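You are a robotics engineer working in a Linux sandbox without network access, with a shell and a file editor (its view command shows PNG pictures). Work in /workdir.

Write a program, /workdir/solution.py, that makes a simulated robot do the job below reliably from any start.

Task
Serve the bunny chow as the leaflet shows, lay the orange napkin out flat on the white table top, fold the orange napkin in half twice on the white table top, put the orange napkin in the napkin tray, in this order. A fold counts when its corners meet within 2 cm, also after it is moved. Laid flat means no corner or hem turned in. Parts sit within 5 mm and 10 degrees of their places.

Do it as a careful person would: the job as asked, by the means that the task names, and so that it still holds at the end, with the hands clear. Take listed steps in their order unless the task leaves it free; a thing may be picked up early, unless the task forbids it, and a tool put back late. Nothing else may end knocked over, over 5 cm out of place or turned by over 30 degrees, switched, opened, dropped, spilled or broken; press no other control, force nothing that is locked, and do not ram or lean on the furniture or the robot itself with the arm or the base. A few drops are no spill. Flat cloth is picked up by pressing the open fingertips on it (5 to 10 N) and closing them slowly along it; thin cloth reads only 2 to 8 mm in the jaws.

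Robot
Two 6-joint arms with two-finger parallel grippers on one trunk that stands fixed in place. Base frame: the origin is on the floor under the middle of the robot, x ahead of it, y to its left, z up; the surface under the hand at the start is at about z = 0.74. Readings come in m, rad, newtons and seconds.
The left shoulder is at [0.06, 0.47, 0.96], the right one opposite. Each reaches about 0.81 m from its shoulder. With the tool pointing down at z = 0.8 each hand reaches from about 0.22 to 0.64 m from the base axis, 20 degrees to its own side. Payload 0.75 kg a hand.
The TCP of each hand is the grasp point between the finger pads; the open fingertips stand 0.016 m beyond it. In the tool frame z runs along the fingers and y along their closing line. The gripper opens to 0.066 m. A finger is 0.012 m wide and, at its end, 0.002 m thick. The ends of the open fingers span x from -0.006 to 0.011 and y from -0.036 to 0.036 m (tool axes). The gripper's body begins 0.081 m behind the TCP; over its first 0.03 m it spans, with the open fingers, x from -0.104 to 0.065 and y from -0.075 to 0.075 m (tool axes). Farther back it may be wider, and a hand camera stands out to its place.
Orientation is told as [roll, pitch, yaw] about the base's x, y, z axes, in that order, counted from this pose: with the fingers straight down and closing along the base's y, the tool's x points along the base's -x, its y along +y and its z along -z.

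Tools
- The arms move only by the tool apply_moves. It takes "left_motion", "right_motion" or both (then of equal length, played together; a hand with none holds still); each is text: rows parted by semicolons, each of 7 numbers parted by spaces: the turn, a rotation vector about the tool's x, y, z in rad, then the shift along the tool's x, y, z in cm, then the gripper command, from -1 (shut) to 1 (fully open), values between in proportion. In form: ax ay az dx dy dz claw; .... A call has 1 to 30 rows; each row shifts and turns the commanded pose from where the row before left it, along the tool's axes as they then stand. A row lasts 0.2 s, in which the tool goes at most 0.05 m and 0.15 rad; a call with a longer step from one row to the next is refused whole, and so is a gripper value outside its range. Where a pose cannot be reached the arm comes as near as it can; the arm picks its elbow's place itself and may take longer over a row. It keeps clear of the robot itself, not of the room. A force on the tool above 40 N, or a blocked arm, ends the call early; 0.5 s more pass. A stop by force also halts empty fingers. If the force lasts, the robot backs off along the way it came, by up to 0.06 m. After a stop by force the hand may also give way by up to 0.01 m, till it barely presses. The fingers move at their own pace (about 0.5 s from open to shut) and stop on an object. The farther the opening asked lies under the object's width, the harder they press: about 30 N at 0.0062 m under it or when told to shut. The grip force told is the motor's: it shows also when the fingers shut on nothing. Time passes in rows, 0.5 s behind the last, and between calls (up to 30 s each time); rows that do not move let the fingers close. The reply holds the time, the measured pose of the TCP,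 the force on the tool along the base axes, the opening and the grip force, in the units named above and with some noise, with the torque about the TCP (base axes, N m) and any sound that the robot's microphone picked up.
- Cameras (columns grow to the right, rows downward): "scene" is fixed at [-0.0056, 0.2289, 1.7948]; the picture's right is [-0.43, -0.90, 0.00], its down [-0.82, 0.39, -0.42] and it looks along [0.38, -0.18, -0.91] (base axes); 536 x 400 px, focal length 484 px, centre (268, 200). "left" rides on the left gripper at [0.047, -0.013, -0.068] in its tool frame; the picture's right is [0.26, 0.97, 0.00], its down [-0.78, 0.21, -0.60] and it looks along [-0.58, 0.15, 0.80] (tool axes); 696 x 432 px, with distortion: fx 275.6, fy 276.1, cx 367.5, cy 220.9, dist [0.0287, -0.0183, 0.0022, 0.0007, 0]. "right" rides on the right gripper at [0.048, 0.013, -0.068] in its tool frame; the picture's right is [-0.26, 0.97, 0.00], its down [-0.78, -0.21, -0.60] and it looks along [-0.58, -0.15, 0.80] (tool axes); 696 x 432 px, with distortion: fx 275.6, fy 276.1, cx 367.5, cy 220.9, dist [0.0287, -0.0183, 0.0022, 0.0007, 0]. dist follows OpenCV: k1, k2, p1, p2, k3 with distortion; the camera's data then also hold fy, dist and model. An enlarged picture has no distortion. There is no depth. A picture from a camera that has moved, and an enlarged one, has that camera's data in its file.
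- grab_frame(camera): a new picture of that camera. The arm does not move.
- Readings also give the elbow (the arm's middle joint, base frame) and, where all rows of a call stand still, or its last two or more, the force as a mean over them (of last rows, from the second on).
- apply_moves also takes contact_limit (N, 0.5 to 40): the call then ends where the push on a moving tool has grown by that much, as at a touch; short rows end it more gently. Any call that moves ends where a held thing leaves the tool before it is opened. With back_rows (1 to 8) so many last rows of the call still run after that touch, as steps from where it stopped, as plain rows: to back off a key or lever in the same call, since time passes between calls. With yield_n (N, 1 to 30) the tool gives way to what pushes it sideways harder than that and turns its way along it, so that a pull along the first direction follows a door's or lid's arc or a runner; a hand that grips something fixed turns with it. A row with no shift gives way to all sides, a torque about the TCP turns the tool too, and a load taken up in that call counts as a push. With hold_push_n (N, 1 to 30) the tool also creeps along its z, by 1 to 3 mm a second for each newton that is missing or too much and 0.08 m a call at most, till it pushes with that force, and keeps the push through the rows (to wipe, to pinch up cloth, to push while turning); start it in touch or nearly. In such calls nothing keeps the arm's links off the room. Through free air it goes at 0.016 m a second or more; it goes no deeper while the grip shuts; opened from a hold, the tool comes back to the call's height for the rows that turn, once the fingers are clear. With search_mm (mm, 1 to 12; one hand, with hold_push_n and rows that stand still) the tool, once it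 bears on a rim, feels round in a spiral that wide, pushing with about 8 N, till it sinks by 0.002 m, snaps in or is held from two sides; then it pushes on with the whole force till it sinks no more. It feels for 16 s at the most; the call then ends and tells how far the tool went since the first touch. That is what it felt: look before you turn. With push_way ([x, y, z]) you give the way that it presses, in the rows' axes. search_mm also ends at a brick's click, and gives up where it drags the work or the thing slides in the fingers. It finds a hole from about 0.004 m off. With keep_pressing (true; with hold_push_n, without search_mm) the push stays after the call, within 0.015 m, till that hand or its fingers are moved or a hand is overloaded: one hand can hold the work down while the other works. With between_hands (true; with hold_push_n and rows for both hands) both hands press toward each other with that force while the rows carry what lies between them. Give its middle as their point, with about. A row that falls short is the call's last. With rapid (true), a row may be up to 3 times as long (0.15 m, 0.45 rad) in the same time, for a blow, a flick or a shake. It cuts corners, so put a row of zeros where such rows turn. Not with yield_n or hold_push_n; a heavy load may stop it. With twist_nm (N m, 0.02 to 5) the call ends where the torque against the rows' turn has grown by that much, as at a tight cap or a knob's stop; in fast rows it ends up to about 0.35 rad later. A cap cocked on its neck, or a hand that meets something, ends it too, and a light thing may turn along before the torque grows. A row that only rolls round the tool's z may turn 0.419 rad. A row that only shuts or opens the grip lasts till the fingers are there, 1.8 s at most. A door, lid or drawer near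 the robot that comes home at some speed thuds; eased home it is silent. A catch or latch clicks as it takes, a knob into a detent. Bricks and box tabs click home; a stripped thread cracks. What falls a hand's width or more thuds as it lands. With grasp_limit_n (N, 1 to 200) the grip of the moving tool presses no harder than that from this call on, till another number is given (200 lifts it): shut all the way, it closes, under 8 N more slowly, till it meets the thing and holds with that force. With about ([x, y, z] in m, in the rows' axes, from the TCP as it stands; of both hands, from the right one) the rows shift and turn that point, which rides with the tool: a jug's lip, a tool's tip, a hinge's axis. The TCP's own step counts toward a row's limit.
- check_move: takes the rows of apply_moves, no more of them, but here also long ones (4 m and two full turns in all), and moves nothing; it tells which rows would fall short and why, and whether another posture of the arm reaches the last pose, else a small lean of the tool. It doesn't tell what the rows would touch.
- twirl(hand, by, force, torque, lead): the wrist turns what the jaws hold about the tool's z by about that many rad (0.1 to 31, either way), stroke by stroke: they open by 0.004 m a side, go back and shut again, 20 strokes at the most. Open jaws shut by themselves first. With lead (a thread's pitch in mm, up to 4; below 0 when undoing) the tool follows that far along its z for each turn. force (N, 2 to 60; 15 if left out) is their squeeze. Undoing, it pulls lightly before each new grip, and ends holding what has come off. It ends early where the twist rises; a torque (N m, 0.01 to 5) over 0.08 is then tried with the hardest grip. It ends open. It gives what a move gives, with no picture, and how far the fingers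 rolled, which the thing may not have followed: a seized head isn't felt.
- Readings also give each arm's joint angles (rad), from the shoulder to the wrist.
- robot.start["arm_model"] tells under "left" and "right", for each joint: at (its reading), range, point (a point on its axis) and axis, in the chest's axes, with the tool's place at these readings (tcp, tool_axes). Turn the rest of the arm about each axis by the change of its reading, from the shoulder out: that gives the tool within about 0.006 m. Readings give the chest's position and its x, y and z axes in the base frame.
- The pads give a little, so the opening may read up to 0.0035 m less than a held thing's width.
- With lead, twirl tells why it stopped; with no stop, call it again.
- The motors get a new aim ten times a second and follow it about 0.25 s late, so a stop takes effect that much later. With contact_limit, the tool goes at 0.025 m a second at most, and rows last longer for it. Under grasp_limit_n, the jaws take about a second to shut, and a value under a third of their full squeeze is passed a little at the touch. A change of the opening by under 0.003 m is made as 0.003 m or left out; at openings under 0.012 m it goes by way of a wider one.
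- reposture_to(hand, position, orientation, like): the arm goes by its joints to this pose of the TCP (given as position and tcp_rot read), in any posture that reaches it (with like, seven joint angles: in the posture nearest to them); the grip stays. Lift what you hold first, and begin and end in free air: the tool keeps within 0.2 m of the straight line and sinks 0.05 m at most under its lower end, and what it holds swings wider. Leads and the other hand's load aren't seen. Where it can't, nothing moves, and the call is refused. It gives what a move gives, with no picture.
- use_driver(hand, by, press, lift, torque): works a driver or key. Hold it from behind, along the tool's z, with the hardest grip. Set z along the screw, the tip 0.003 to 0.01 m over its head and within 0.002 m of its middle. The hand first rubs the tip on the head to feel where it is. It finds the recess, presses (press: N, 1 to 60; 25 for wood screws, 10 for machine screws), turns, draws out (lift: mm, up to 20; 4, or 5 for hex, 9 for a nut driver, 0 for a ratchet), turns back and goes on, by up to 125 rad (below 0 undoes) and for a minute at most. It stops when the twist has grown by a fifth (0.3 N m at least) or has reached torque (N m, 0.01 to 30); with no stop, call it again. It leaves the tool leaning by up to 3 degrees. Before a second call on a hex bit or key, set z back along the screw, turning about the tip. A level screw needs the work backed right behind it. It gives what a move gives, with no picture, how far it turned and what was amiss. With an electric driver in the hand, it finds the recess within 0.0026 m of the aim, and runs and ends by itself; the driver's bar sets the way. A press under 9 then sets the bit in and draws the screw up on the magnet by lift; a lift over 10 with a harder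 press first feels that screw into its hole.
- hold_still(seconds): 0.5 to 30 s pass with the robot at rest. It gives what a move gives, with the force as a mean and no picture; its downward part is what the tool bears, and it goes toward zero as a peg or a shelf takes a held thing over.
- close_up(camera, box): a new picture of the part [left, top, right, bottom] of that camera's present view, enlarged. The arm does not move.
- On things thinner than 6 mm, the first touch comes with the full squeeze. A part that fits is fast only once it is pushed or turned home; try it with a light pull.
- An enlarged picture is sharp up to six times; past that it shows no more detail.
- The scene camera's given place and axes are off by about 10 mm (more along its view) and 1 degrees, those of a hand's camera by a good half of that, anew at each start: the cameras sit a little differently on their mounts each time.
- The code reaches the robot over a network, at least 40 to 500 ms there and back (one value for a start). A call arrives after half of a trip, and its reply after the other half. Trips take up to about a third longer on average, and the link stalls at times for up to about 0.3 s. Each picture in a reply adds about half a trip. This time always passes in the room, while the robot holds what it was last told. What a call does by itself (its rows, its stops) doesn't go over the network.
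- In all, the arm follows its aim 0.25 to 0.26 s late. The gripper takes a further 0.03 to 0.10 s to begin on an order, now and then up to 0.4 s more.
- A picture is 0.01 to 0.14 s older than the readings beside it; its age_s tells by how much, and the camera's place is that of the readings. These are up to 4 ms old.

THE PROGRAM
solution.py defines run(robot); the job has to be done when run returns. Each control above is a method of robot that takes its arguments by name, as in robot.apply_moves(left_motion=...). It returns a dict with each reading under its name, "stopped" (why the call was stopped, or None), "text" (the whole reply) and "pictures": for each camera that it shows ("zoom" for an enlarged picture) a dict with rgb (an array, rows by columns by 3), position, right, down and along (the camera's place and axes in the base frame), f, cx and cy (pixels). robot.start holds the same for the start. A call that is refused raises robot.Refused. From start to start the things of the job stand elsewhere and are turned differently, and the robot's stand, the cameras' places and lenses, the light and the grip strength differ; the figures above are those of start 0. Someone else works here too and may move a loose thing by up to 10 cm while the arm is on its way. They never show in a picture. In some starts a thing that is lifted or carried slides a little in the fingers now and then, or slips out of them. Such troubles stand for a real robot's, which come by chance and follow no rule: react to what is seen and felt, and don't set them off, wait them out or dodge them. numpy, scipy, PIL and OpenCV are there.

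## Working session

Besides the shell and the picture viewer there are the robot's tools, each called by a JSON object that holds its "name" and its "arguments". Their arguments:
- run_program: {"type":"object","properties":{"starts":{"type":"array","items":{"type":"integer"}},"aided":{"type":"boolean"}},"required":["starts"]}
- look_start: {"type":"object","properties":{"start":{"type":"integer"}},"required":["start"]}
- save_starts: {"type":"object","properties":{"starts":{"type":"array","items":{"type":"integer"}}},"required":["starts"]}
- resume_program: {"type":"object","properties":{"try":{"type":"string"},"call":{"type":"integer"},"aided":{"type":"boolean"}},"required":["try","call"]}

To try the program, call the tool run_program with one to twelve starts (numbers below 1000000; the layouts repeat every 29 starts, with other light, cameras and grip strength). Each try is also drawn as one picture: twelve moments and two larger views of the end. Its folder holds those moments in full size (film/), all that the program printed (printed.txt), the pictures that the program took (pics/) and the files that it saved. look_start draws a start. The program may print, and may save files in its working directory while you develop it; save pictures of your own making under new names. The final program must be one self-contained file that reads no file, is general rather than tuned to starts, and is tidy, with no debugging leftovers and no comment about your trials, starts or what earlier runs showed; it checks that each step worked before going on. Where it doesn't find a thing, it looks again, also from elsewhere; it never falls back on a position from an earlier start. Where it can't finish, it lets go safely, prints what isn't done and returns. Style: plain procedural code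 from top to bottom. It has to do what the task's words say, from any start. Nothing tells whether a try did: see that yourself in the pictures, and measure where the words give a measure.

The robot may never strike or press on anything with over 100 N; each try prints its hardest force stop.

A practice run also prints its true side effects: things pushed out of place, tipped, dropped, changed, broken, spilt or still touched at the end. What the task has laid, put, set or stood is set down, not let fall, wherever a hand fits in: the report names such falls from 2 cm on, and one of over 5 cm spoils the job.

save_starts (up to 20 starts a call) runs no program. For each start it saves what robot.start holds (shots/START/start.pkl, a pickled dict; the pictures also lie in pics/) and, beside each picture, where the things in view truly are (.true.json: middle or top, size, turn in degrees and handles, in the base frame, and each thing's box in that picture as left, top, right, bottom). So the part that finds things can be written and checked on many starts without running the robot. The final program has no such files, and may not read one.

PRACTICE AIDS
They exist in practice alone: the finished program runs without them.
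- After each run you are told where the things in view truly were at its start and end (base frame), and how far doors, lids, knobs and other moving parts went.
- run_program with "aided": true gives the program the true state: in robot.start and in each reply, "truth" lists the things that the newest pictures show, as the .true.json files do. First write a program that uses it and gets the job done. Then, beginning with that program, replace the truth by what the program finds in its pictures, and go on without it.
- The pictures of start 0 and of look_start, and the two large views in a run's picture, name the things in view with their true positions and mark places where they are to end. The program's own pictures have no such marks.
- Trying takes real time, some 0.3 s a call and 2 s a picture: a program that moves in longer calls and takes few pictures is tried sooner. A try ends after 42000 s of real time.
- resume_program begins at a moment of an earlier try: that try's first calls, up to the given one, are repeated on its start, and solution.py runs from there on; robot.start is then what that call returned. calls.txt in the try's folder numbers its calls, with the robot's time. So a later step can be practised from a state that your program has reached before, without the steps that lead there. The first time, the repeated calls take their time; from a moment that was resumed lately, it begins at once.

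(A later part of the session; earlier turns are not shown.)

View /workdir/v/a.png

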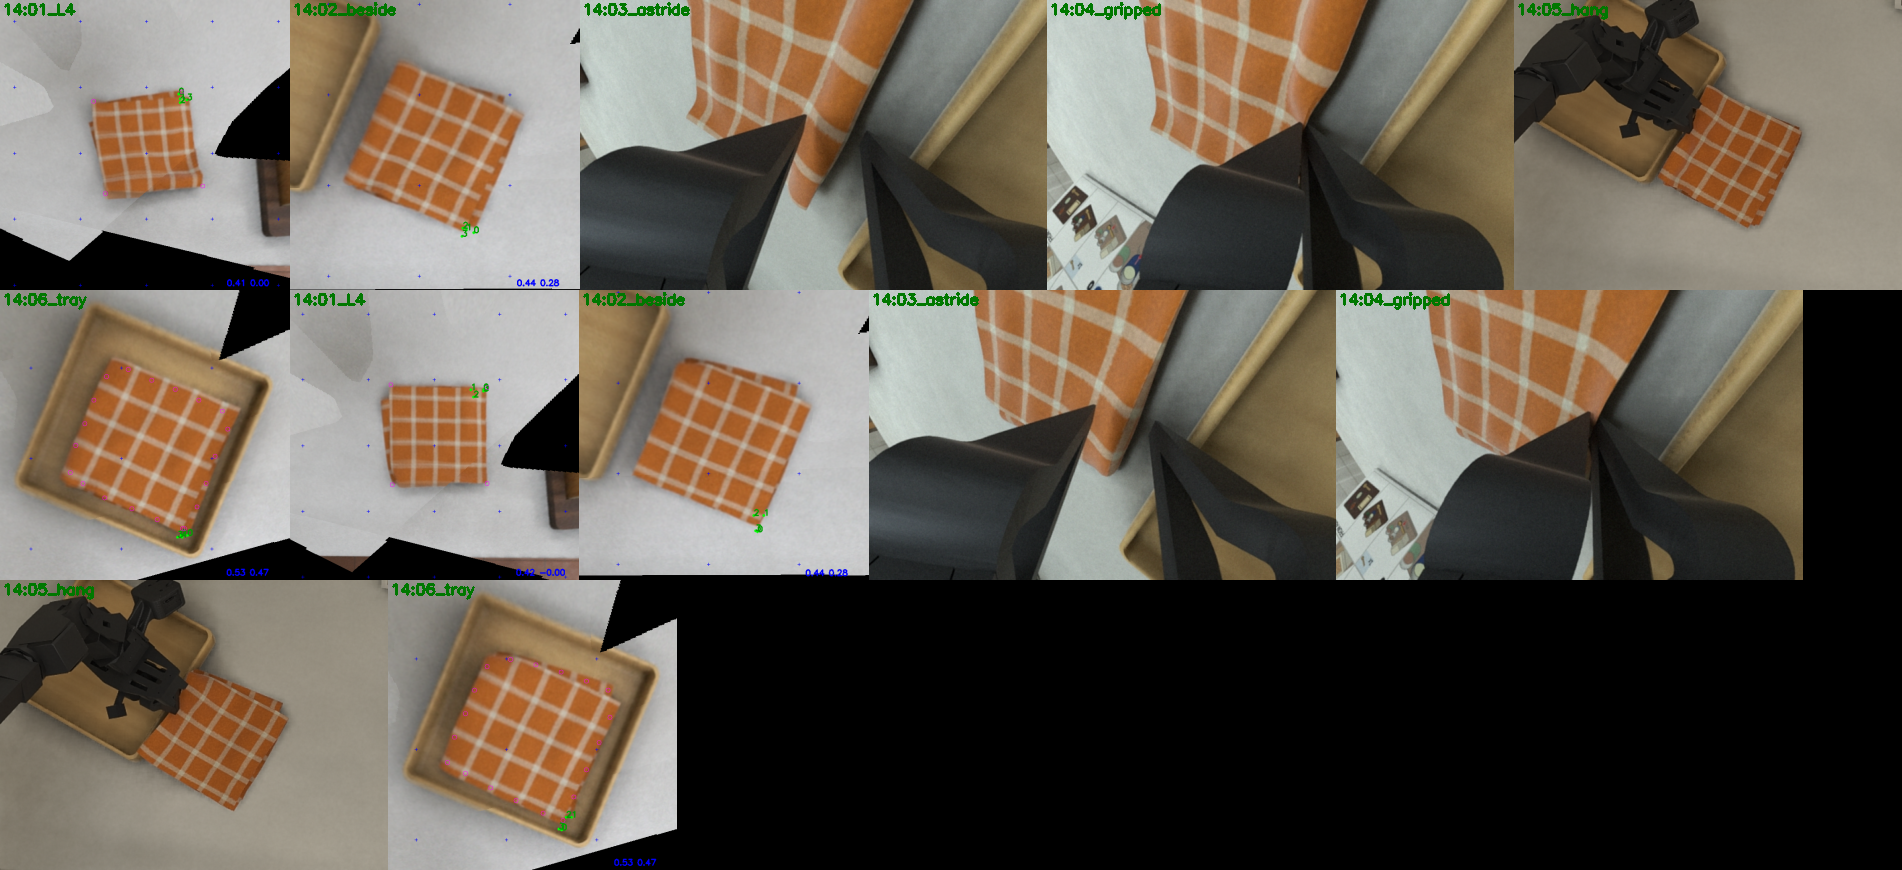

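```bash
cd /workdir && cat runs/126_start36/dev.txt | cut -c1-200 | tail -20; sed -n '1,457p' src/p5_serve.py
```

```text
VARIANT (0.056, 13, 0.013, 0.001)
   grip loaf right [ 0.    0.    0.04  0.   -0.   -1.57  0.06] 0.0504 5.6 [ 0.4  0.7 -1.3]
   held loaf 136 0.86 [-1.8 -0.4 -0.7] [ 0.1 -1.7  0. ]
   aim [-0.7 -1.1 -0.7  2.4 30.4  8.9] (40, 0.8)
   EST-TRUE held [-4.4  2.9  0.5] base [-5.1  3.5] yaw 182
   pressed [-0.1  0.3  0.4] 3.0   end [-0.1 -1.5 -1.3] 2.7
   held loaf 139 0.89 [ 0.3  0.  -1.8] [-0.   0.3 -0.1]
   TRUE loaf [ 2.9 -0.9] yaw 0 tilt 0 [0.749, 0.809]
   seen [ 1. -2.] yaw 0.1 high -0.9 tilt 0.4 share 0.94 0.0
   TRUE loaf [ 0.9 -1.8] yaw 0 tilt 0 [0.749, 0.809]
Not done: plug, chutney, carrot, raita, spoon, napkin laid flat, first fold, second fold, napkin in the tray, board back in its place
END ['loaf'] 139.6
   TRUE loaf [ 0.9 -1.8] yaw 0 tilt 0 [0.749, 0.809]


# ---------------------------------------------------------------- finding things

def largest_piece(mask, points):
    """The outline of the largest piece that this mask marks on a grid of points; None if it is too small for the napkin."""
    mask = cv2.morphologyEx(mask.astype(np.uint8), cv2.MORPH_OPEN, np.ones((3, 3), np.uint8))
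    loop = max(cv2.findContours(mask, cv2.RETR_EXTERNAL, cv2.CHAIN_APPROX_NONE)[0], key=cv2.contourArea, default=None)
    if loop is None or cv2.contourArea(loop) * length(points[1, 0] - points[0, 0]) ** 2 < 0.007:
        return None
    return points[loop[:, 0, 1], loop[:, 0, 0], :2]


def find_cloth(views, low, high, step=0.003):
    """The outline of the napkin on the table in this area, or None."""
    points = at_height(grid(low, high, step), TABLE + 0.002)
    mask = np.nan_to_num(from_above(views, [likeness(view, "cloth") for view in views], points)) > 0.5
    for name in PLACE:
        if name in PATCH:
            mask &= distance_to(name, points)[0] > 0
    return largest_piece(mask, points)


def find_table_edge(views):
    """Where the table top begins, on the robot's side."""
    points = at_height(grid((0.1, -0.4), (0.45, 0.4), 0.003), TABLE)
    share = np.nan_to_num(from_above(views, [likeness(view, "table") for view in views], points)).mean(1)
    return points[np.argmax(share > 0.6 * share.max()), 0, 0]


def find_things(views):
    """Find the leaflet, the table's edge, the loose parts and the napkin in pictures of the whole table."""
    if "leaflet" not in PLACE:
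        place, score = find_leaflet(views)
        if score > 0.25:
            PLACE["leaflet"] = place
    JOB["edge"] = find_table_edge(views)
    loose = [name for name in SEATS if name not in JOB["done"]]
    for name in loose:
        PLACE.pop(name, None)
        LEVEL.pop(name, None)
    for name in loose:
        place, score = spot(views, name, (0.15, -0.75), (0.75, 0.4), avoid=[thing for thing in PLACE if thing in PATCH])
        if score > 0.35:
            PLACE[name] = place
    JOB["cloth"] = find_cloth(views, (0.15, -0.4), (0.8, 0.7))
    if JOB["cloth"] is not None:
        PLACE["heap"] = np.r_[JOB["cloth"].mean(0), 0.0]


def look_for(name):
    """Search for a part that is not where it was: first around there, then all over the table."""
    if name in PLACE:
        view = look_at(nearer_hand(PLACE[name]), PLACE[name], 0.3)
        measure(view, "board", 0.0)
        for level in (0.0, BOARD_TOP):
            LEVEL[name] = level
            if measure(view, name, 0.14, tilt=0.1) and (distance_to("board", at_height(PLACE[name], 0.0))[0] < 0) == (level > 0):
                return True
    for shift in (0.03, -0.04):
        for hand in HANDS:
            travel(hand, overview_poses(hand, shift * SIDE[hand])[0])
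        find_things(overview(HANDS, shift))
        if name in PLACE and measure(look_at(nearer_hand(PLACE[name]), PLACE[name], 0.22), name, 0.04):
            return True
    return False


# ---------------------------------------------------------------- planning the grasps

GRIP = {"loaf": 9, "plug": 6, "chutney": 20, "carrot": 20, "raita": 20, "spoon": 20}
BREAD = ("loaf", "plug")
HOVER = 0.05


def seat_of(name):
    """Where a part belongs, as [x, y, yaw]; the plug goes by the loaf that it closes."""
    if name == "plug":
        return PLACE["loaf"]
    return np.r_[laid(SEATS[name][:2], PLACE["board"]), PLACE["board"][2]]


def grasps_of(name):
    """Ways to hold a part, as rows of the hand's pose in the part's frame and the width held."""
    pitches, across = np.arange(-0.8, 0.81, 0.1), [-np.pi / 2, np.pi / 2]
    if name == "loaf":
        return combinations([0], [0], [0.04], [-0.07, 0, 0.07], pitches, across, [0.058])
    if name == "plug":
        return np.vstack([combinations([0], [0], [0.0155], [-0.12, 0, 0.12], pitches, yaws, [width])
                          for yaws, width in ((across, 0.04), ([0, np.pi], 0.056))])
    if name == "spoon":
        return np.vstack([combinations([-0.04, -0.028, -0.015, 0.0], [0], [0.0028 + 0.01 * roll ** 2], [roll], pitches, [0, np.pi], [0.011])
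                          for roll in (-0.4, -0.3, -0.15, 0, 0.15, 0.3, 0.4)])
    return combinations([0], [0], [0.017], [0], pitches, np.arange(24) * np.pi / 12, [0.0415])


def wide_enough(width):
    return np.minimum(OPENING, width + np.where(width < 0.02, 0.013, 0.02))


def holding_poses(hand, grasps, places, level):
    xy = places[..., :2] + grasps[..., :1] * way(places[..., 2])
    angles = grasps[..., 3:6] + places[..., 2:] * [0, 0, 1]
    return unwound(hand, np.concatenate([at_height(xy, TABLE + level + grasps[..., 2]), angles], -1))


def awkwardness(hand, poses, openings, skip):
    """The cost of working at these poses: 100 or more where they are out of reach or touch something."""
    cost = np.maximum(strain(hand, poses), strain(hand, backed(poses, HOVER)) / 2) + strain(hand, raised(poses, HOVER)) // 100 * 2
    cost[cost >= 50] = 200.0
    for opening in np.unique(openings):
        these = (cost < 50) & (openings == opening)
        room = np.minimum(*(clearance(p[these], hand_points(opening), skip) for p in (poses, backed(poses, 0.025))))
        cost[these] += np.clip(1 - room / 0.014, 0, 9) ** 2 * 6 + 100 * (room < 0)
    return cost


def seat_choices(name):
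    """Rows of the turns about the vertical, and about the spoon's handle, that a part may have over its seat."""
    turns = np.arange(0, 2 * np.pi, PERIOD.get(name, np.pi / 12))
    return combinations(turns, np.arange(-0.4, 0.41, 0.1) if name == "spoon" else [0.0])


def seat_costs(hand, name, grasps):
    """For each of these grasps and each seat choice, the cost of putting the part in its seat."""
    costs = []
    for yaw, roll in seat_choices(name):
        poses = holding_poses(hand, grasps, seat_of(name) + [0, 0, yaw], SEATS[name][2] + 0.004 * (name == "spoon"))
        poses[:, 3] += roll * np.cos(grasps[:, 5])
        costs.append(awkwardness(hand, poses, grasps[:, 6] + 0.007, (name, "board") + ("loaf",) * (name == "plug")) + 5 * abs(roll))
    return np.array(costs).T


def lean_costs(hand, grasps):
    return 6 * np.abs(grasps[:, 3]) + 2 * np.abs(grasps[:, 4]) + (hand == "left") + (grasps[:, 6] == 0.056)


def pick_choices(hand, name):
    """The best grasps for a part where it lies, and their costs."""
    grasps, level = grasps_of(name), LEVEL.get(name, 0.0)
    under = ["board"] * (level > 0) + ["loaf"] * (level > 0.03)
    poses = holding_poses(hand, grasps, PLACE[name], level)
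    cost = awkwardness(hand, poses, wide_enough(grasps[:, 6]), [name] + under) + lean_costs(hand, grasps)
    best = np.argsort(cost)[:60]
    return grasps[best], cost[best]


def plan_part(name):
    """The cost, hand and grasp of the best way to take a part straight to its seat."""
    plans = []
    for hand in HANDS:
        grasps, cost = pick_choices(hand, name)
        cost = cost + seat_costs(hand, name, grasps).min(1)
        plans.append((cost.min(), hand, grasps[cost.argmin()], None))
    return min(plans, key=lambda plan: plan[0])


def plan_relay(name):
    """The cost, hand, grasp and free place for a part that must be put down and taken anew on its way."""
    steps = np.arange(-0.175, 0.18, 0.025)
    places = PLACE[name] + combinations(steps, steps, np.arange(12) * np.pi / 6)
    points = at_height(places[:, None, :2] + np.linspace(-1, 1, 3)[:, None] * SIZE[name][0] * way(places[:, None, 2]), TABLE)
    room = [distance_to(thing, points)[0] for thing in PLACE if thing in SIZE and thing != name] + [points[..., 0] - JOB["edge"]]
    if JOB["cloth"] is not None:
        room.append(length(points[..., None, :2] - JOB["cloth"][::4]).min(-1))
    room = np.min(room, axis=(0, 2)) - SIZE[name][1]
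    places, onward = places[room > 0.015], []
    for hand in HANDS:
        grasps = grasps_of(name)[grasps_of(name)[:, 5] < np.pi + 0.1]
        cost = seat_costs(hand, name, grasps).min(1) + lean_costs(hand, grasps)
        onward += [cost[i] + 2 * strain(hand, holding_poses(hand, grasps[i], places, 0.0)) for i in np.argsort(cost)[:40]]
    onward = np.min(onward, 0) + 60 * np.maximum(0.05 - room[room > 0.015], 0)
    plans = [(200.0, None, None, None)]
    for hand in HANDS:
        for grasp, cost in list(zip(*pick_choices(hand, name)))[:8]:
            few = np.argsort(onward + strain(hand, holding_poses(hand, grasp, places, 0.0)))[:30]
            poses = holding_poses(hand, grasp, places[few], 0.0)
            cost = cost + onward[few] + awkwardness(hand, poses, np.full(len(few), grasp[6] + 0.01), [name])
            plans.append((cost.min(), hand, grasp, places[few[cost.argmin()]]))
    return min(plans, key=lambda plan: plan[0])


def plan_step(name):
    """The best next move of a part.  Only where there is no other may the hand come close over the soft heap of cloth."""
    for level in (0.0, -0.035):
        LEVEL["heap"] = level
        cost, hand, grasp, place = plan_part(name)
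        if cost > 12:
            cost, hand, grasp, place = min(plan_relay(name), (cost + 2, hand, grasp, place), key=lambda plan: plan[0])
        if cost < 100:
            break
    return cost, hand, grasp, place


# ---------------------------------------------------------------- serving

def draw_out_board():
    """If a seat lies too near the robot's deck, grip the board between two hollows and draw it out a little."""
    start = PLACE["board"]
    for pull in (0.0, 0.015, 0.03, 0.042):
        PLACE["board"] = start + [pull, 0, 0]
        upright = {name: grasps_of(name)[np.abs(grasps_of(name)[:, 3:5]).sum(1) < 0.01] for name in ("loaf", "chutney", "spoon")}
        if all(min(seat_costs(hand, name, grasps[:12]).min() for hand in HANDS) < 1.2 for name, grasps in upright.items()):
            break
    PLACE["board"] = start
    if not pull:
        return
    hand = "right"
    measure(look_at(hand, start, 0.3), "board", 0.14)
    pairs = np.array([(seat_of(a)[:2], seat_of(b)[:2]) for a in DISHES for b in DISHES if a != b])
    poses = unwound(hand, np.c_[at_height(pairs.mean(1), TABLE + 0.0105), np.zeros((6, 2)), heading(pairs[:, 0] - pairs[:, 1]) + np.pi / 2])
    pose = poses[(awkwardness(hand, poses, np.full(6, 0.056), ["board"]) - poses[:, 0]).argmin()]
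    travel(hand, raised(pose, 0.04), 0.056)
    lower({hand: pose}, [0.02, 0.008, 0.0])
    set_opening([hand], 0.0, grasp_limit_n=25)
    set_opening([hand], 0.0)
    print('   board grip', gap(hand), pull)  #D
    creep({hand: pose + [pull, 0, 0, 0, 0, 0]}, pace=0.005)
    let_go(hand, 0.04)
    measure(look_at(hand, start + [pull, 0, 0], 0.3), "board", 0.06)
    print('   board', PLACE['board'] - start)  #D


def let_go(hand, width):
    """Open the fingers and draw back; where they catch in a hollow, ease them out of it first."""
    opening, start = min(OPENING, width + 0.008), where(hand)
    for rise in (0.005, 0.01, 0.015):
        set_opening([hand], opening, 2)
        if gap(hand) < opening - 0.003:
            set_opening([hand], opening, 2)
        if gap(hand) > opening - 0.003:
            break
        print('   CAUGHT', gap(hand))  #D
        set_opening([hand], 0.0)
        creep({hand: raised(start, rise)})
    else:
        set_opening([hand], opening, 2)
    glide({hand: backed(ARM[hand]["goal"], HOVER + 0.02)}, pace=0.012)
    renew_aim(hand)


def pick_up(name, hand, grasp):
    """Take a part with this grasp.  Gives its origin and axes in the tool's frame, or None."""
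    level, above = LEVEL.get(name, 0.0), SIZE[name][3] - grasp[2]
    planned = holding_poses(hand, grasp, PLACE[name], level)
    park(other(hand))
    travel(hand, backed(planned, HOVER + above), OPENING)
    fit = measure(look(hand), name, 0.03, tilt=0.1 if level and name != "plug" else 0.008)
    if not fit:
        look_for(name)
        return None
    pose = holding_poses(hand, grasp, PLACE[name], level)
    if length(pose[:2] - planned[:2]) > 0.015 or abs(pose[5] - planned[5]) > 0.25:
        return None
    if level:
        pose[:2] += fit["axes"][:2, 2] * (grasp[2] + above / 2)
        pose[2] = max(pose[2], TABLE + BOARD_TOP + 0.001)
    glide({hand: backed(pose, above + 0.024)}, pace=0.012, opening=wide_enough(grasp[6]))
    for back in (above + 0.012, above / 4 + 0.003, 0.0):
        creep({hand: backed(pose, back)})
    trim([hand], 0.002, 2)
    set_opening([hand], 0.0, grasp_limit_n=GRIP[name])
    set_opening([hand], 0.0)
    print('   grip', name, hand, grasp.round(2), gap(hand), JOB['reply'][hand + '_grasp_force'], ((where(hand) - pose) * 1e3).round(1)[:3])  #D
    if not grasp[6] * (0.7 if name in BREAD else 1.0) - 0.004 < gap(hand) < grasp[6] + 0.005:
        let_go(hand, grasp[6])
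        return None
    now = where(hand)
    origin, axes = attitude(now).T @ (body_of(name)[1] - now[:3]), attitude(now).T @ fit["axes"]
    origin[1] = -grasp[2] * axes[1, 2]
    LEVEL.pop(name, None)
    glide({hand: raised(pose, 0.035)}, pace=0.012)
    return None if has_lost(hand, name, grasp) else (origin, axes)


def pose_for(hand, hold, place, level, roll=0.0):
    """The hand's pose at which what it holds is at this place."""
    axes, pivot = turn(2, place[2]) @ turn(0, roll), np.array([0, 0, 0.006])
    tool = axes @ hold[1].T
    return make_pose(hand, at_height(place, TABLE + level) + pivot - axes @ pivot - tool @ hold[0], tool)


def see_held(view, name, hold, width):
    """Fit the part between the fingers, which squash the bread.  Gives its origin and axes in the tool's frame."""
    tip, tool = view["tool"]
    closing = np.abs(hold[1][1])
    squash = 1 - closing ** 2 * (1 - view["gap"] / width) * (name in BREAD)
    fits = [fit_shape(view, lambda eye: edges_of(name, eye / squash) * np.r_[squash, squash, 1, 1, 1],
                      tip + tool @ (hold[0] + shift), tool @ hold[1], np.r_[0.004 - 0.003 * closing, 0.015 + 0.05 * closing],
                      reaches=(16, 10, 6, 4, 3))
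            for shift in ([0, 0, 0], [0, 0, 0.007], [0.005, 0, 0], [-0.005, 0, 0])]
    fit = max(fits, key=lambda fit: fit["met"] * (1.15 if fit is fits[0] else 1))
    print('   held', name, fit['met'], round(fit['share'], 2), ((tool.T @ (fit["origin"] - tip) - hold[0]) * 1e3).round(1), np.degrees(spin_of(tool.T @ fit['axes'] @ hold[1].T)).round(1))  #D
    return (tool.T @ (fit["origin"] - tip), tool.T @ fit["axes"]) if fit["share"] > 0.45 and fit["met"] > 20 else hold


def held_body(view, name, hold):
    tip, tool = view["tool"]
    return [(name, tip + tool @ hold[0], tool @ hold[1])]


def load_of(name, hold):
    """What travel() has to know of a held part."""
    points = np.vstack([at_height(loop[::4], z) for rings in BODIES[name] for loop, z in rings])
    return dict(load=hold[0] + points @ hold[1].T, skip=[name], pace=0.025)


def has_lost(hand, name, grasp):
    """True if the part has left the fingers; it is then thought to lie under them."""
    if gap(hand) > grasp[6] / 2:
        return False
    print('   LOST', name, where(hand))  #D
    PLACE[name] = np.r_[where(hand)[:2], PLACE[name][2]]
    glide({hand: raised(where(hand), 0.03)})
    renew_aim(hand)
    look_for(name)
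    return True


def wiggle(hand):
    """Circle the fingertips from the wrist, so that a part that rests on the rim of its seat slips in."""
    pose, steps = ARM[hand]["goal"], np.arange(1, 19)
    arm = attitude(pose)[:, 2] * (WRIST + TIP[2])
    swings = [spin(at_height(size * way(angle), 0.0)) for size, angle in zip(np.interp(steps, [0, 9, 16, 18], [0.012, 0.028, 0.028, 0]), steps * 0.85)]
    play({hand: [np.r_[make_pose(hand, pose[:3] + swing @ arm - arm, swing @ attitude(pose)), 0.0] for swing in swings]})


def see_board_past(hand, name, hold):
    """Measure the board, looking past the part in the hand."""
    for aside in (0.12, -0.12, 0.0):
        view = look_at(hand, PLACE["board"][:2] + [0, aside], 0.28, **load_of(name, hold))
        held = held_body(view, name, hold)
        fit = measure(view, "board", 0.0, held) or measure(view, "board", 0.14, held)
        if fit:
            return fit
    return None


def aim_at_seat(name, hand, grasp, hold):
    """Carry the held part over its seat and aim it by sight.  Gives the pose in which it
    will sit, its turn there and how it lies in the hand, or None if it is lost on the way."""
    seen = None
    for _ in range(3):
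        yaw, roll = seat_choices(name)[seat_costs(hand, name, grasp[None])[0].argmin()]
        planned = pose_for(hand, hold, seat_of(name) + [0, 0, yaw], SEATS[name][2], roll)
        travel(hand, raised(planned, 0.035 if name == "plug" else 0.05), **load_of(name, hold))
        if has_lost(hand, name, grasp):
            return None
        view = look(hand)
        hold = see_held(view, name, hold, grasp[6])
        seen = measure(view, "board", 0.0, held_body(view, name, hold)) or seen
        if name == "plug":
            seen = measure(view, "loaf", 0.0, held_body(view, name, hold)) or seen
        pose = pose_for(hand, hold, seat_of(name) + [0, 0, yaw], SEATS[name][2], roll)
        print('   aim', ((pose - planned) * 1e3).round(1), seen and (seen['met'], round(float(seen['share']), 2))); aim_truth(view, name, hold)  #D
        if not seen:
            seen = see_board_past(hand, name, hold)
        elif length(pose[:2] - planned[:2]) < 0.015:
            break
    # The fingertips stay above the rim of the seat.
    pose[2] = max(pose[2], TABLE + (SEATS["loaf"][2] + SIZE["loaf"][3] + 0.005 if name == "plug" else BOARD_TOP))
    return pose, yaw, hold


def went_in(name, hand, grasp, hold, pose):
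    """Ease the held part into its seat.  False if it is felt or seen to catch on the rim."""
    for height in (0.006, 0.0015):
        creep({hand: raised(pose, height)})
    if name != "plug":
        press([hand], 3.0, 0.007)
        print('   pressed', ((where(hand) - pose) * 1e3).round(1)[:3], round(push_felt(hand), 1), end='')  #D
        wiggle(hand)
    print('   end', ((where(hand) - pose) * 1e3).round(1)[:3], round(push_felt(hand), 1))  #D
    high = where(hand)[2] - pose[2]
    if name == "spoon":
        return creep({hand: raised(where(hand), 0.002)})
    if name in DISHES:
        return high < 0.0035
    origin, axes = see_held(look(hand), name, hold, grasp[6])
    seat_truth(name)  #D
    return high < 0.006 and length(spin_of(axes @ hold[1].T)[:2]) < 0.07


def put_in_seat(name, hand, grasp, hold):
    """Set the held part down in its seat, aiming anew where it catches.  False if it is lost on the way."""
    for tries_left in (2, 1, 0):
        aim = aim_at_seat(name, hand, grasp, hold)
        if aim is None:
            return False
        pose, yaw, hold = aim
        lower({hand: pose}, [0.028, 0.02, 0.012])
        trim([hand], 0.0007)
        if has_lost(hand, name, grasp):
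            return False
        if went_in(name, hand, grasp, hold, pose) or not tries_left:
            break
        glide({hand: raised(pose, 0.03)}, pace=0.012)
    LEVEL[name], PLACE[name] = SEATS[name][2], seat_of(name) + [0, 0, yaw]
    let_go(hand, grasp[6])
    return True


def put_aside(name, hand, grasp, hold, place):
    pose = pose_for(hand, hold, place, 0.0)
    travel(hand, raised(pose, 0.03), **load_of(name, hold))
    if not has_lost(hand, name, grasp):
        lower({hand: pose}, [0.012, 0.002])
        press([hand], 2.0, 0.01)
        PLACE[name] = place
        let_go(hand, grasp[6])


def misfit(hand, name):
    """Look at a part on the board.  Under 1 if it sits well in its seat."""
    set_opening([hand], OPENING)
    for distance in (0.0, 0.2, 0.27):
        view = look_at(hand, seat_of(name), distance) if distance else look(hand)
        base = measure(view, "board", distance / 5)
        if name == "plug":
            base = measure(view, "loaf", 0.0)
            PLACE[name][:2] = PLACE["loaf"][:2]
        fit = measure(view, name, 0.0, tilt=0.008 if name == "plug" else 0.15)
        if base and fit:
            turned = wrap(PLACE[name][2] - seat_of(name)[2], PERIOD.get(name, 1e-9))
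            high = (fit["origin"][2] - base["origin"][2] - SEATS[name][2]) * (name != "plug")
            print('   seen', (own_frame(seat_of(name), PLACE[name]) * 1e3).round(1), 'yaw %.1f high %.1f tilt %.1f share %.2f' % (np.degrees(turned), high * 1e3, np.degrees(np.arccos(fit['axes'][2, 2])), fit['share']), distance)  #D
            aside, lean = length(PLACE[name][:2] - seat_of(name)[:2]), length(fit["axes"][:2, 2])
            if name == "spoon":
                return max(aside / 0.0046, abs(turned) / 0.12, high / 0.006, lean / 0.13)
            return max(aside / 0.0035, abs(turned) / 0.1, high / 0.0028, lean / 0.055)
    look_for(name)
    return 9.0


def serve(name):
    """Bring one part to its seat.  True once it is seen to sit there."""
    puts = 0
    for _ in range(12):
        if name not in PLACE and not look_for(name):
            return False
        part, (cost, hand, grasp, place) = name, plan_step(name)
        neighbours = [thing for thing in SEATS if thing in PLACE and thing != name and thing not in JOB["done"]]
        if cost > 100 and neighbours:
            part = min(neighbours, key=lambda thing: length(PLACE[thing][:2] - PLACE[name][:2]))
            cost, hand, grasp, place = plan_relay(part)
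        if cost > 100:
            return False
        hold = pick_up(part, hand, grasp)
        if hold and place is not None:
            put_aside(part, hand, grasp, hold, place)
        elif hold and put_in_seat(name, hand, grasp, hold):
            puts += 1
            r = misfit(hand, name)
            seat_truth(name)  #D
            if r < (1.0 if puts < 3 else 1.8):
                return True
    return False
```

```bash
cd /workdir && ls && wc -l src/*.py && cat build.sh
```

```text
D0.pkl
D15.pkl
D17.pkl
D8.pkl
__pycache__
bak1
build.sh
cal.py
cams4.pkl
costs.py
dev_hooks.py
dv.py
e1.py
e10.py
e11.py
e12.py
e13.py
e14.py
e15.py
e16.py
e17.py
e18.py
e19.py
e2.py
e20.py
e21.py
e22.py
e23.py
e24.py
e25.py
e26.py
e27.py
e28.py
e29.py
e3.py
e30.py
e31.py
e32.py
e33.py
e34.py
e35.py
e36.py
e37.py
e38.py
e39.py
e4.py
e40.py
e41.py
e42.py
e43.py
e44.py
e45.py
e46.py
e47.py
e48.py
e49.py
e5.py
e50.py
e51.py
e6.py
e7.py
e8.py
e9.py
ex.py
ex_cloth.py
lay.py
lib.py
lv.py
m.sh
mg.py
mont.py
mt.py
off.py
pics
runs
shots
show.sh
sm.py
solution.py
src
src_bak_0100
src_bak_0300
src_bak_1850
src_bak_2140
src_bak_2320
src_old_1206
start0
stops.py
stripes.py
t1.py
t10.py
t11.py
t12.py
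t13.py
t14.py
t15.py
t16.py
t17.py
t18.py
t19.py
t2.py
t20.py
t21.py
t22.py
t23.py
t24.py
t25.py
t26.py
t27.py
t28.py
t3.py
t30.py
t31.py
t32.py
t33.py
t34.py
t4.py
t40.py
t41.py
t42.py
t43.py
t4b.py
t5.py
t56.py
t6.py
t7.py
t8.py
t9.py
undef.py
v
xl.py
   285 src/p1_arms.py
   447 src/p2_sight.py
   165 src/p3_survey.py
   125 src/p4_room.py
   457 src/p5_serve.py
    73 src/p6_board.py
   321 src/p7_napkin.py
   252 src/p8_fold.py
    73 src/p9_run.py
  2198 total
#!/bin/bash
# build.sh [experiment files]: concatenates the sources into solution.py; with none, the final program
cd /workdir
if [ -n "$1" ]; then cat src/p*.py dev_hooks.py "$@" > solution.py; else cat src/p*.py | grep -v '#D$' > solution.py; fi
cat src/p*.py | grep -v '#D$' > lib.py; python3 -m py_compile solution.py lib.py
```

```bash
cd /workdir && cat src/p8_fold.py src/p9_run.py
```

```text
# ---------------------------------------------------------------- folding

# The napkin is pinched along its middle and lifted, so that its halves hang together; then it is laid down, crease first.
# The way down: how far the fingertips have gone on, their height, and the hand's tilt.
LAYING = np.array([(0.0, 0.162, 0.15), (0.015, 0.135, 0.2), (0.06, 0.115, 0.3), (0.11, 0.075, 0.45), (0.15, 0.03, 0.6), (0.18, 0.012, 0.65)])
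ENTERING = np.array([(-0.132, 0.03, 0.4), (-0.118, 0.065, 0.35), (-0.08, 0.08, 0.35), (0.0, 0.062, 0.45), (0.04, 0.042, 0.55), (0.062, 0.026, 0.6)])
LEAVING = np.array([(0.016, 0.02, -0.08), (0.018, 0.06, -0.35)])
TRAY_LEVEL = 0.011
# The woven stripes: their spacing, and how far the first two lie from the narrow and from the wide margin's hem.
STRIPE = 0.0339
MARGINS = (0.007, 0.016, 0.041, 0.05)
# For one layer and for two, the stages in which a ridge is gathered: the length of cloth between the fingers, and the opening that remains.
RIDGES = {1: ((0.044, 0.013),), 2: ((0.06, 0.034), (0.086, 0.013))}
V = dict(force=7.0, lean2=0.17, tilt2=0.48, insets1=(0.018, 0.018), insets2=(0.016, 0.018), regrip=(0.034, 0.5, 0.008))


def tipped(pose, forward, angle):
    """This pose, with the hand leaning over in this direction."""
    angles = Rotation.from_matrix(spin(angle * np.r_[-forward[1], forward[0], 0.0]) @ attitude(pose) @ DOWN).as_euler("xyz")
    return np.r_[pose[:3], pose[3:] + wrap(angles - pose[3:])]


def route_of(grip, forward, steps):
    """The poses of a hand that goes from this grip through these steps of [ahead, height, tilt]."""
    return np.array([tipped(grip + np.r_[ahead * forward, height, 0, 0, 0], forward, tilt) for ahead, height, tilt in steps])


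def route_cost(hand, route, skip=()):
    return awkwardness(hand, np.array(route), np.full(len(route), 0.024), ["heap", *skip]).sum()


def stripe_offsets(views):
    """How far the middle of the spread napkin lies from its middle stripe, ahead and to the left: it is towards the wider margin."""
    corners, offsets = spread_corners(views)[:, :2], []
    paleness = [np.where(view["free"], -view["hue"][..., 1], np.nan) for view in views]
    for sides in ([[0, 3], [1, 2]], [[0, 1], [3, 2]]):
        hems = np.linspace(corners[sides][:, 0], corners[sides][:, 1], 60)
        hems = JOB["cloth"][length(hems[..., None, :] - JOB["cloth"]).argmin(-1)]
        inward = unit(hems[:, ::-1] - hems)
        pale = [np.nanmean(from_above(views, paleness, at_height(hems + inset * inward, TABLE + 0.002)), 0) for inset in MARGINS]
        wide = (pale[1] + pale[3] - pale[0] - pale[2]) @ [1, -1]
        print('   stripes', (pale[1] + pale[3] - pale[0] - pale[2]).round(2), end='')  #D
        offsets.append(np.sign(wide) * (MARGINS[1] - MARGINS[0]) / 2)
    return offsets


def middle_of_side(hand, side, offset):
    """Look at a side of the napkin, given as [x, y, direction], with this hand's own camera.  Gives it anew,
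    at the hem beside the cloth's middle, and the length of cloth that a ridge has already taken up there."""
    view = look(hand)
    along, inward = np.arange(-0.095, 0.0955, 0.001), np.arange(-0.025, 0.065, 0.001)
    points = at_height(laid(combinations(along, -SIDE[hand] * inward), side), TABLE + 0.002).reshape(len(along), -1, 3)
    like, flanks = from_above([view], [likeness(view, "cloth")], points), np.abs(np.abs(along) - 0.03) < 0.012
    if np.isnan(like[flanks]).all(0).any():
        return np.r_[side[:3], 0.0]
    hem = inward[0] + 0.001 * (1 - np.nanmean(like[flanks], 0)).sum()
    paleness = np.where(like > 0.5, from_above([view], [-view["hue"][..., 1]], points), np.nan)[:, (inward > hem + 0.006) & (inward < hem + 0.036)]
    paleness = ndimage.gaussian_filter1d(np.nan_to_num(paleness - np.nanmean(paleness)).mean(1), 2.0)
    guesses = combinations(np.arange(-0.02, 0.0205, 0.001), np.arange(0.0, 0.032, 0.002))
    stripes = guesses[:, :1] - offset + STRIPE * np.arange(-2, 3) - guesses[:, 1:] / 2 * np.sign(np.arange(-2, 3))
    scores = np.interp(stripes, along, paleness) @ [0.5, 1, 0.7, 1, 0.5] - 10 * np.abs(guesses[:, 0])
    ahead, taken = guesses[scores.argmax()]
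    print('   middle', hand, 'ahead %.0f taken %.0f hem %.0f score %.2f' % (ahead * 1e3, taken * 1e3, hem * 1e3, scores.max())); sidemap(view, points, stripes[scores.argmax()], hem)  #D
    return np.r_[laid([ahead, -SIDE[hand] * hem], side), side[2], taken]


def lay_down(routes, forward):
    """Draw the hanging napkin down along these routes, let go of its crease and slip the fingers off it."""
    glide({hand: route[:2] for hand, route in routes.items()}, pace=0.015)
    stack('   hang'); snap('hang', at=np.mean([where(h)[:3] for h in routes], 0) - [0, 0, .07], rad=.2)  #D
    glide({hand: route[2:4] for hand, route in routes.items()}, pace=0.015)
    glide({hand: route[4:] for hand, route in routes.items()}, pace=0.012)
    stack('   low %s %s' % ([round((where(h)[2] - TABLE) * 1e3) for h in routes], [gap(h) for h in routes]))  #D
    set_opening(routes, 0.02, 2)
    glide({hand: route_of(route[-1], forward, LEAVING) for hand, route in routes.items()}, pace=0.012)
    for hand in routes:
        renew_aim(hand)
    stack('   off')  #D
    JOB["cloth"] = np.mean([route[-1, :2] for route in routes.values()], 0) - 0.055 * forward + circle(0.1)


def ridge_pose(hand, point, yaw, layers):
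    """A hand, leaning outward, with its fingers closing along this direction.  Over the narrow strip its long side is turned outward."""
    facing, lean = (1, -0.15) if layers == 1 else (-1, V['lean2'])
    return unwound(hand, [*point, TABLE, 0.0, lean, yaw - facing * SIDE[hand] * np.pi / 2])


def ridge_grips(sides, layers):
    """The poses in which the hands pinch a ridge that runs between the middles of these sides."""
    yaw, insets = heading(sides["left"][:2] - sides["right"][:2]) - np.pi / 2, V['insets%d' % layers]
    return {hand: ridge_pose(hand, laid([0.0, -SIDE[hand] * inset], sides[hand]), yaw, layers) for hand, inset in zip(HANDS, insets)}


def take_middle(sides, layers):
    """Pinch the napkin at the middles of these sides.  Gives the grips, or None."""
    hover(ridge_grips(sides, layers))
    ends('start')  #D
    for stage, (span, rest) in enumerate(RIDGES[layers]):
        if stage:
            glide({hand: raised(backed(grips[hand], 0.06), 0.025) for hand in HANDS}, pace=0.015)
        sides = {hand: middle_of_side(hand, sides[hand], JOB["offsets"][layers - 1]) for hand in HANDS}
        grips = ridge_grips(sides, layers)
        gather(grips, {hand: np.clip(span - sides[hand][3], rest, OPENING) for hand in HANDS}, rest)
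        ends('gathered')  #D
    held = shut(HANDS)
    ends('pinched'); JOB['tag'] = 'pinch%d' % layers; [look(h) for h in HANDS]; JOB['tag'] = None  #D
    if held:
        return grips
    smooth_down(grips)
    return None


def fold(corners, layers):
    """Both hands take the middles of the napkin's sides, lift it, and lay it down towards the robot."""
    sides = {hand: np.r_[(near + far) / 2, heading(far - near)] for hand, (near, far) in zip(HANDS, corners[[[1, 0], [2, 3]], :2])}
    stack('FOLD %d' % layers, -way(sides['left'][2]))  #D
    grips, routes = take_middle(sides, layers), {}
    if grips is None:
        return False
    span = length(grips["left"][:2] - grips["right"][:2])
    hang = np.array([np.clip(JOB["spot"][0] + 0.15, 0.515, 0.53), np.clip(corners[:, 1].mean(), -0.02, JOB["spot"][1])])
    steps = LAYING * ([1, 1, 1] if layers == 1 else [0.88, 0.9, V['tilt2']])
    for hand in HANDS:
        over = ridge_pose(hand, hang + [0.0, SIDE[hand] * span / 2], 0.0, layers)
        routes[hand] = np.vstack([raised(grips[hand], steps[0, 1]), route_of(over, way(np.pi), steps)])
    print('   cost', [round(route_cost(h, [grips[h], *routes[h]])) for h in routes], *[g.round(2) for g in grips.values()])  #D
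    lay_down(routes, way(np.pi))
    return True


def turn_strip():
    """Turn the once folded napkin a quarter round on the table, its crease to the left, with a fingertip of each hand."""
    start, end = cloth_box(), np.r_[JOB["spot"][0], min(JOB["spot"][1], 0.0), -np.pi / 2]
    places = np.linspace(start, end, 7)
    slide([{hand: cloth_pose(hand, laid([0.0, SIDE[hand] * 0.12], place), 0.0, place[2] + np.pi / 2)[0] for hand in HANDS} for place in places])
    JOB["cloth"] = end[:2] + circle(0.1)


def lies_in_layers(layers):
    """Look at the napkin.  Gives its corners if it lies as a clean rectangle of so many layers, else None."""
    views = see_napkin()
    if views is None:
        return None
    corners = spread_corners(views)
    sides = np.sort(length(corners[:, :2] - np.roll(corners[:, :2], 1, 0)))
    excess = sides - NAPKIN / np.repeat([min(layers, 2), max(layers / 2, 1)], 2)
    nap('L%d share %.3f %s %s' % (layers, cloth_share(), corners[:, 3].round(2), (excess * 1e3).round())); topmap('L%d' % layers, views, cloth_box()[:2], marks=corners[:, :2])  #D
    return corners if excess.min() > -0.03 and excess.max() < 0.016 and 0.88 < layers * cloth_share() < 1.08 else None


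def carry_route(crease, across):
    """The grip on the middle of a crease, given as [x, y, the way out], and the route from there into the tray."""
    opening, tilt, inset = V['regrip']
    grip = unwound("left", [*laid([-inset, 0.0], crease), TABLE, 0.0, 0.0, crease[2] + across])
    entry = crease[2] + wrap(PLACE["tray"][2] - crease[2], np.pi / 2)
    route = route_of(np.r_[PLACE["tray"][:2], grip[2:5], grip[5] + entry - crease[2]], way(entry), ENTERING)
    route[:2, :2] += np.outer([1.0, 0.7], grip[:2] - route[0, :2])
    return np.vstack([raised(tipped(grip, way(crease[2]), tilt), opening / 2 * np.sin(tilt)), route])


def plan_entry(start):
    """Where the napkin that lies here is to lie beside the tray, and how the hand is turned against its crease."""
    plans = []
    for entry, across in combinations(PLACE["tray"][2] + np.arange(4) * np.pi / 2, [-np.pi / 2, np.pi / 2]):
        place = np.r_[PLACE["tray"][:2] - 0.205 * way(entry), start[2] + wrap(entry - start[2])]
        route = carry_route(np.r_[laid([0.074, 0.0], place), entry], across)
        cost = route_cost("left", route, ["tray"]) + 100 * (np.abs(route[:, 5] - bearing("left", route)).max() > 2.8)
        cost += 100 * (laid(rounded(0.074, 0.074, 0.0), place)[:, 0].min() < JOB["edge"] + 0.01) + 100 * (np.sin(entry) < 0.25)
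        plans.append((cost + 20 * length(place[:2] - start[:2]), place, across))
    print('   carry costs', [round(p[0]) for p in plans], PLACE['tray'])  #D
    return min(plans, key=lambda plan: plan[0])[1:]


def slide_folded(start, end):
    """Under the left hand's open fingertips, turn the folded napkin and slide it to this place."""
    turned = np.r_[start[:2] - max(own_frame(end, start[:2])[0], 0.0) * way(end[2]), end[2]]
    places = np.vstack([np.linspace(start, turned, 5), np.linspace(turned, end, int(length(end[:2] - turned[:2]) / 0.04) + 2)[1:]])
    plans = []
    for twist, aside in combinations(np.arange(4) * np.pi / 2, [0.0, -0.025]):
        poses = [cloth_pose("left", laid([-0.005, aside], place), 0.004, place[2] + twist, OPENING) for place in places]
        wound = np.abs(np.diff([pose[5] for pose, _ in poses])).max() > 1.5
        plans.append((sum(cost for _, cost in poses) + 1000 * wound - 40 * aside, [{"left": pose} for pose, _ in poses]))
    print('   slide costs', [round(p[0]) for p in plans], start, end)  #D
    slide(min(plans, key=lambda plan: plan[0])[1], OPENING)
    JOB["cloth"] = end[:2] + circle(0.07)


def see_crease(facing):
    """Look at the folded napkin.  Gives the middle of the edge that faces about this way as [x, y, the way out], or None."""
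    views = see_napkin()
    if views is None:
        return None
    box = cloth_box()
    box[2] = facing + wrap(box[2] - facing, np.pi / 2)
    ahead, aside = own_frame(box, JOB["cloth"]).T
    middle = (aside[ahead > 0.03].min() + aside[ahead > 0.03].max()) / 2
    rel('BESIDE'); topmap('beside', views, box[:2], .16)  #D
    return np.r_[laid([ahead[np.abs(aside - middle) < 0.02].max(), middle], box), box[2]]


def see_in_tray():
    """Look into the tray.  Gives the outline of the napkin there, or None."""
    views = [look_at("left", PLACE["tray"][:2] + [ahead, 0.0], 0.33) for ahead in (0.02, -0.06)]
    measure(views[1], "tray", 0.0)
    points = at_height(grid(PLACE["tray"][:2] - 0.18, PLACE["tray"][:2] + 0.18, 0.002), TABLE + TRAY_LEVEL)
    JOB["cloth"] = largest_piece(np.nan_to_num(from_above(views, [likeness(view, "cloth on wood") for view in views], points)) > 0.5, points)
    topmap('tray', views, PLACE['tray'], .16, marks=[] if JOB['cloth'] is None else JOB['cloth'][::15]); rel('TRAY')  #D
    return JOB["cloth"]


def square_in_tray():
    """Slide the napkin under two fingertips until it lies within the tray's rim.  True once it is seen to."""
    for tries_left in (3, 2, 1, 0):
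        if see_in_tray() is None:
            return False
        box, reach = cloth_box(), np.abs(own_frame(PLACE["tray"], JOB["cloth"])).max()
        print('   in tray', own_frame(PLACE['tray'], box[:2]).round(3), np.degrees(wrap(PLACE["tray"][2] - box[2], np.pi / 2)).round(), reach.round(3))  #D
        if reach < 0.092 or not tries_left:
            return reach < 0.1
        start = np.r_[at_height(box, TABLE + TRAY_LEVEL), 0.0, 0.0, 0.0]
        end = np.r_[at_height(PLACE["tray"], TABLE + TRAY_LEVEL), 0.0, 0.0, wrap(PLACE["tray"][2] - box[2], np.pi / 2)]
        slide([{"left": pose} for pose in np.linspace(start, end, 3)], OPENING)


def put_in_tray():
    """Slide the folded napkin to the tray's side, take it by its last crease and draw it in over the rim."""
    hand = "left"
    measure(look_at(hand, PLACE["tray"], 0.3), "tray", 0.14)
    corners = lies_in_layers(4)
    if corners is None:
        return False
    start = cloth_box() + [0.0, 0.0, np.pi]
    place, across = plan_entry(start)
    slide_folded(start, place)
    crease = see_crease(place[2])
    if crease is None:
        return False
    checkpoint('beside')  #D
    grip, *route = carry_route(crease, across)
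    hover({hand: grip})
    glide({hand: raised(grip, 0.04)}, pace=0.015, opening=V['regrip'][0])
    lower({hand: grip}, [0.022, 0.01, 0.003])
    press([hand], 3.0, 0.006)
    stack('   astride'); snap('astride', 'left')  #D
    if not shut([hand]):
        smooth_down({hand: grip})
        return False
    stack('   gripped'); snap('gripped', 'left')  #D
    lay_down({hand: np.array(route)}, way(place[2]))
    return square_in_tray()


# ---------------------------------------------------------------- the job

NAPKIN_STEPS = ("napkin laid flat", "first fold", "second fold", "napkin in the tray")


def serve_all():
    """Look over the table and put the parts on the board in the leaflet's order.  True if all sit there."""
    views = survey(0.0) or survey(0.03) or survey(-0.04)
    if not views:
        return False
    find_things(views[:6])
    JOB["home"] = PLACE["board"].copy()
    draw_out_board()
    for name in SEATS:
        JOB['tag'] = name  #D
        if not serve(name):
            return False
        JOB["done"].append(name)
    checkpoint('served')  #D
    return True


def fold_twice():
    """Spread the napkin and fold it twice.  Gives the direction of the last fold, or None."""
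    JOB["done"] = list(SEATS)
    corners = lay_flat()
    if corners is None:
        return None
    JOB["done"].append("napkin laid flat")
    JOB['Q'] = corners; checkpoint('flat')  #D
    return fold_flat(corners)


def fold_flat(corners):
    if not fold(corners, 1) or lies_in_layers(2) is None:
        return False
    JOB["done"].append("first fold")
    checkpoint('f1')  #D
    turn_strip()
    corners = lies_in_layers(2)
    JOB['Q'] = corners; checkpoint('turned')  #D
    return corners is not None and fold(corners, 2)


def do_napkin():
    JOB["spot"] = napkin_spot()
    print('NAPKIN spot', JOB['spot'], JOB['edge'], PLACE.get('leaflet'), PLACE['tray'])  #D
    make_room()
    checkpoint('room')  #D
    if not fold_twice():
        return
    JOB["done"].append("second fold")
    checkpoint('f2')  #D
    if put_in_tray():
        JOB["done"].append("napkin in the tray")
    checkpoint('tray')  #D
    if slide_board(JOB["home"]):
        JOB["done"].append("board back in its place")


def run(robot):
    begin(robot)
    for hand in HANDS:
        renew_aim(hand)
    if serve_all():
        do_napkin()
    for hand in HANDS:
        park(hand)
    missing = [step for step in (*SEATS, *NAPKIN_STEPS, "board back in its place") if step not in JOB["done"]]
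    if missing:
        print("Not done:", ", ".join(missing))
```

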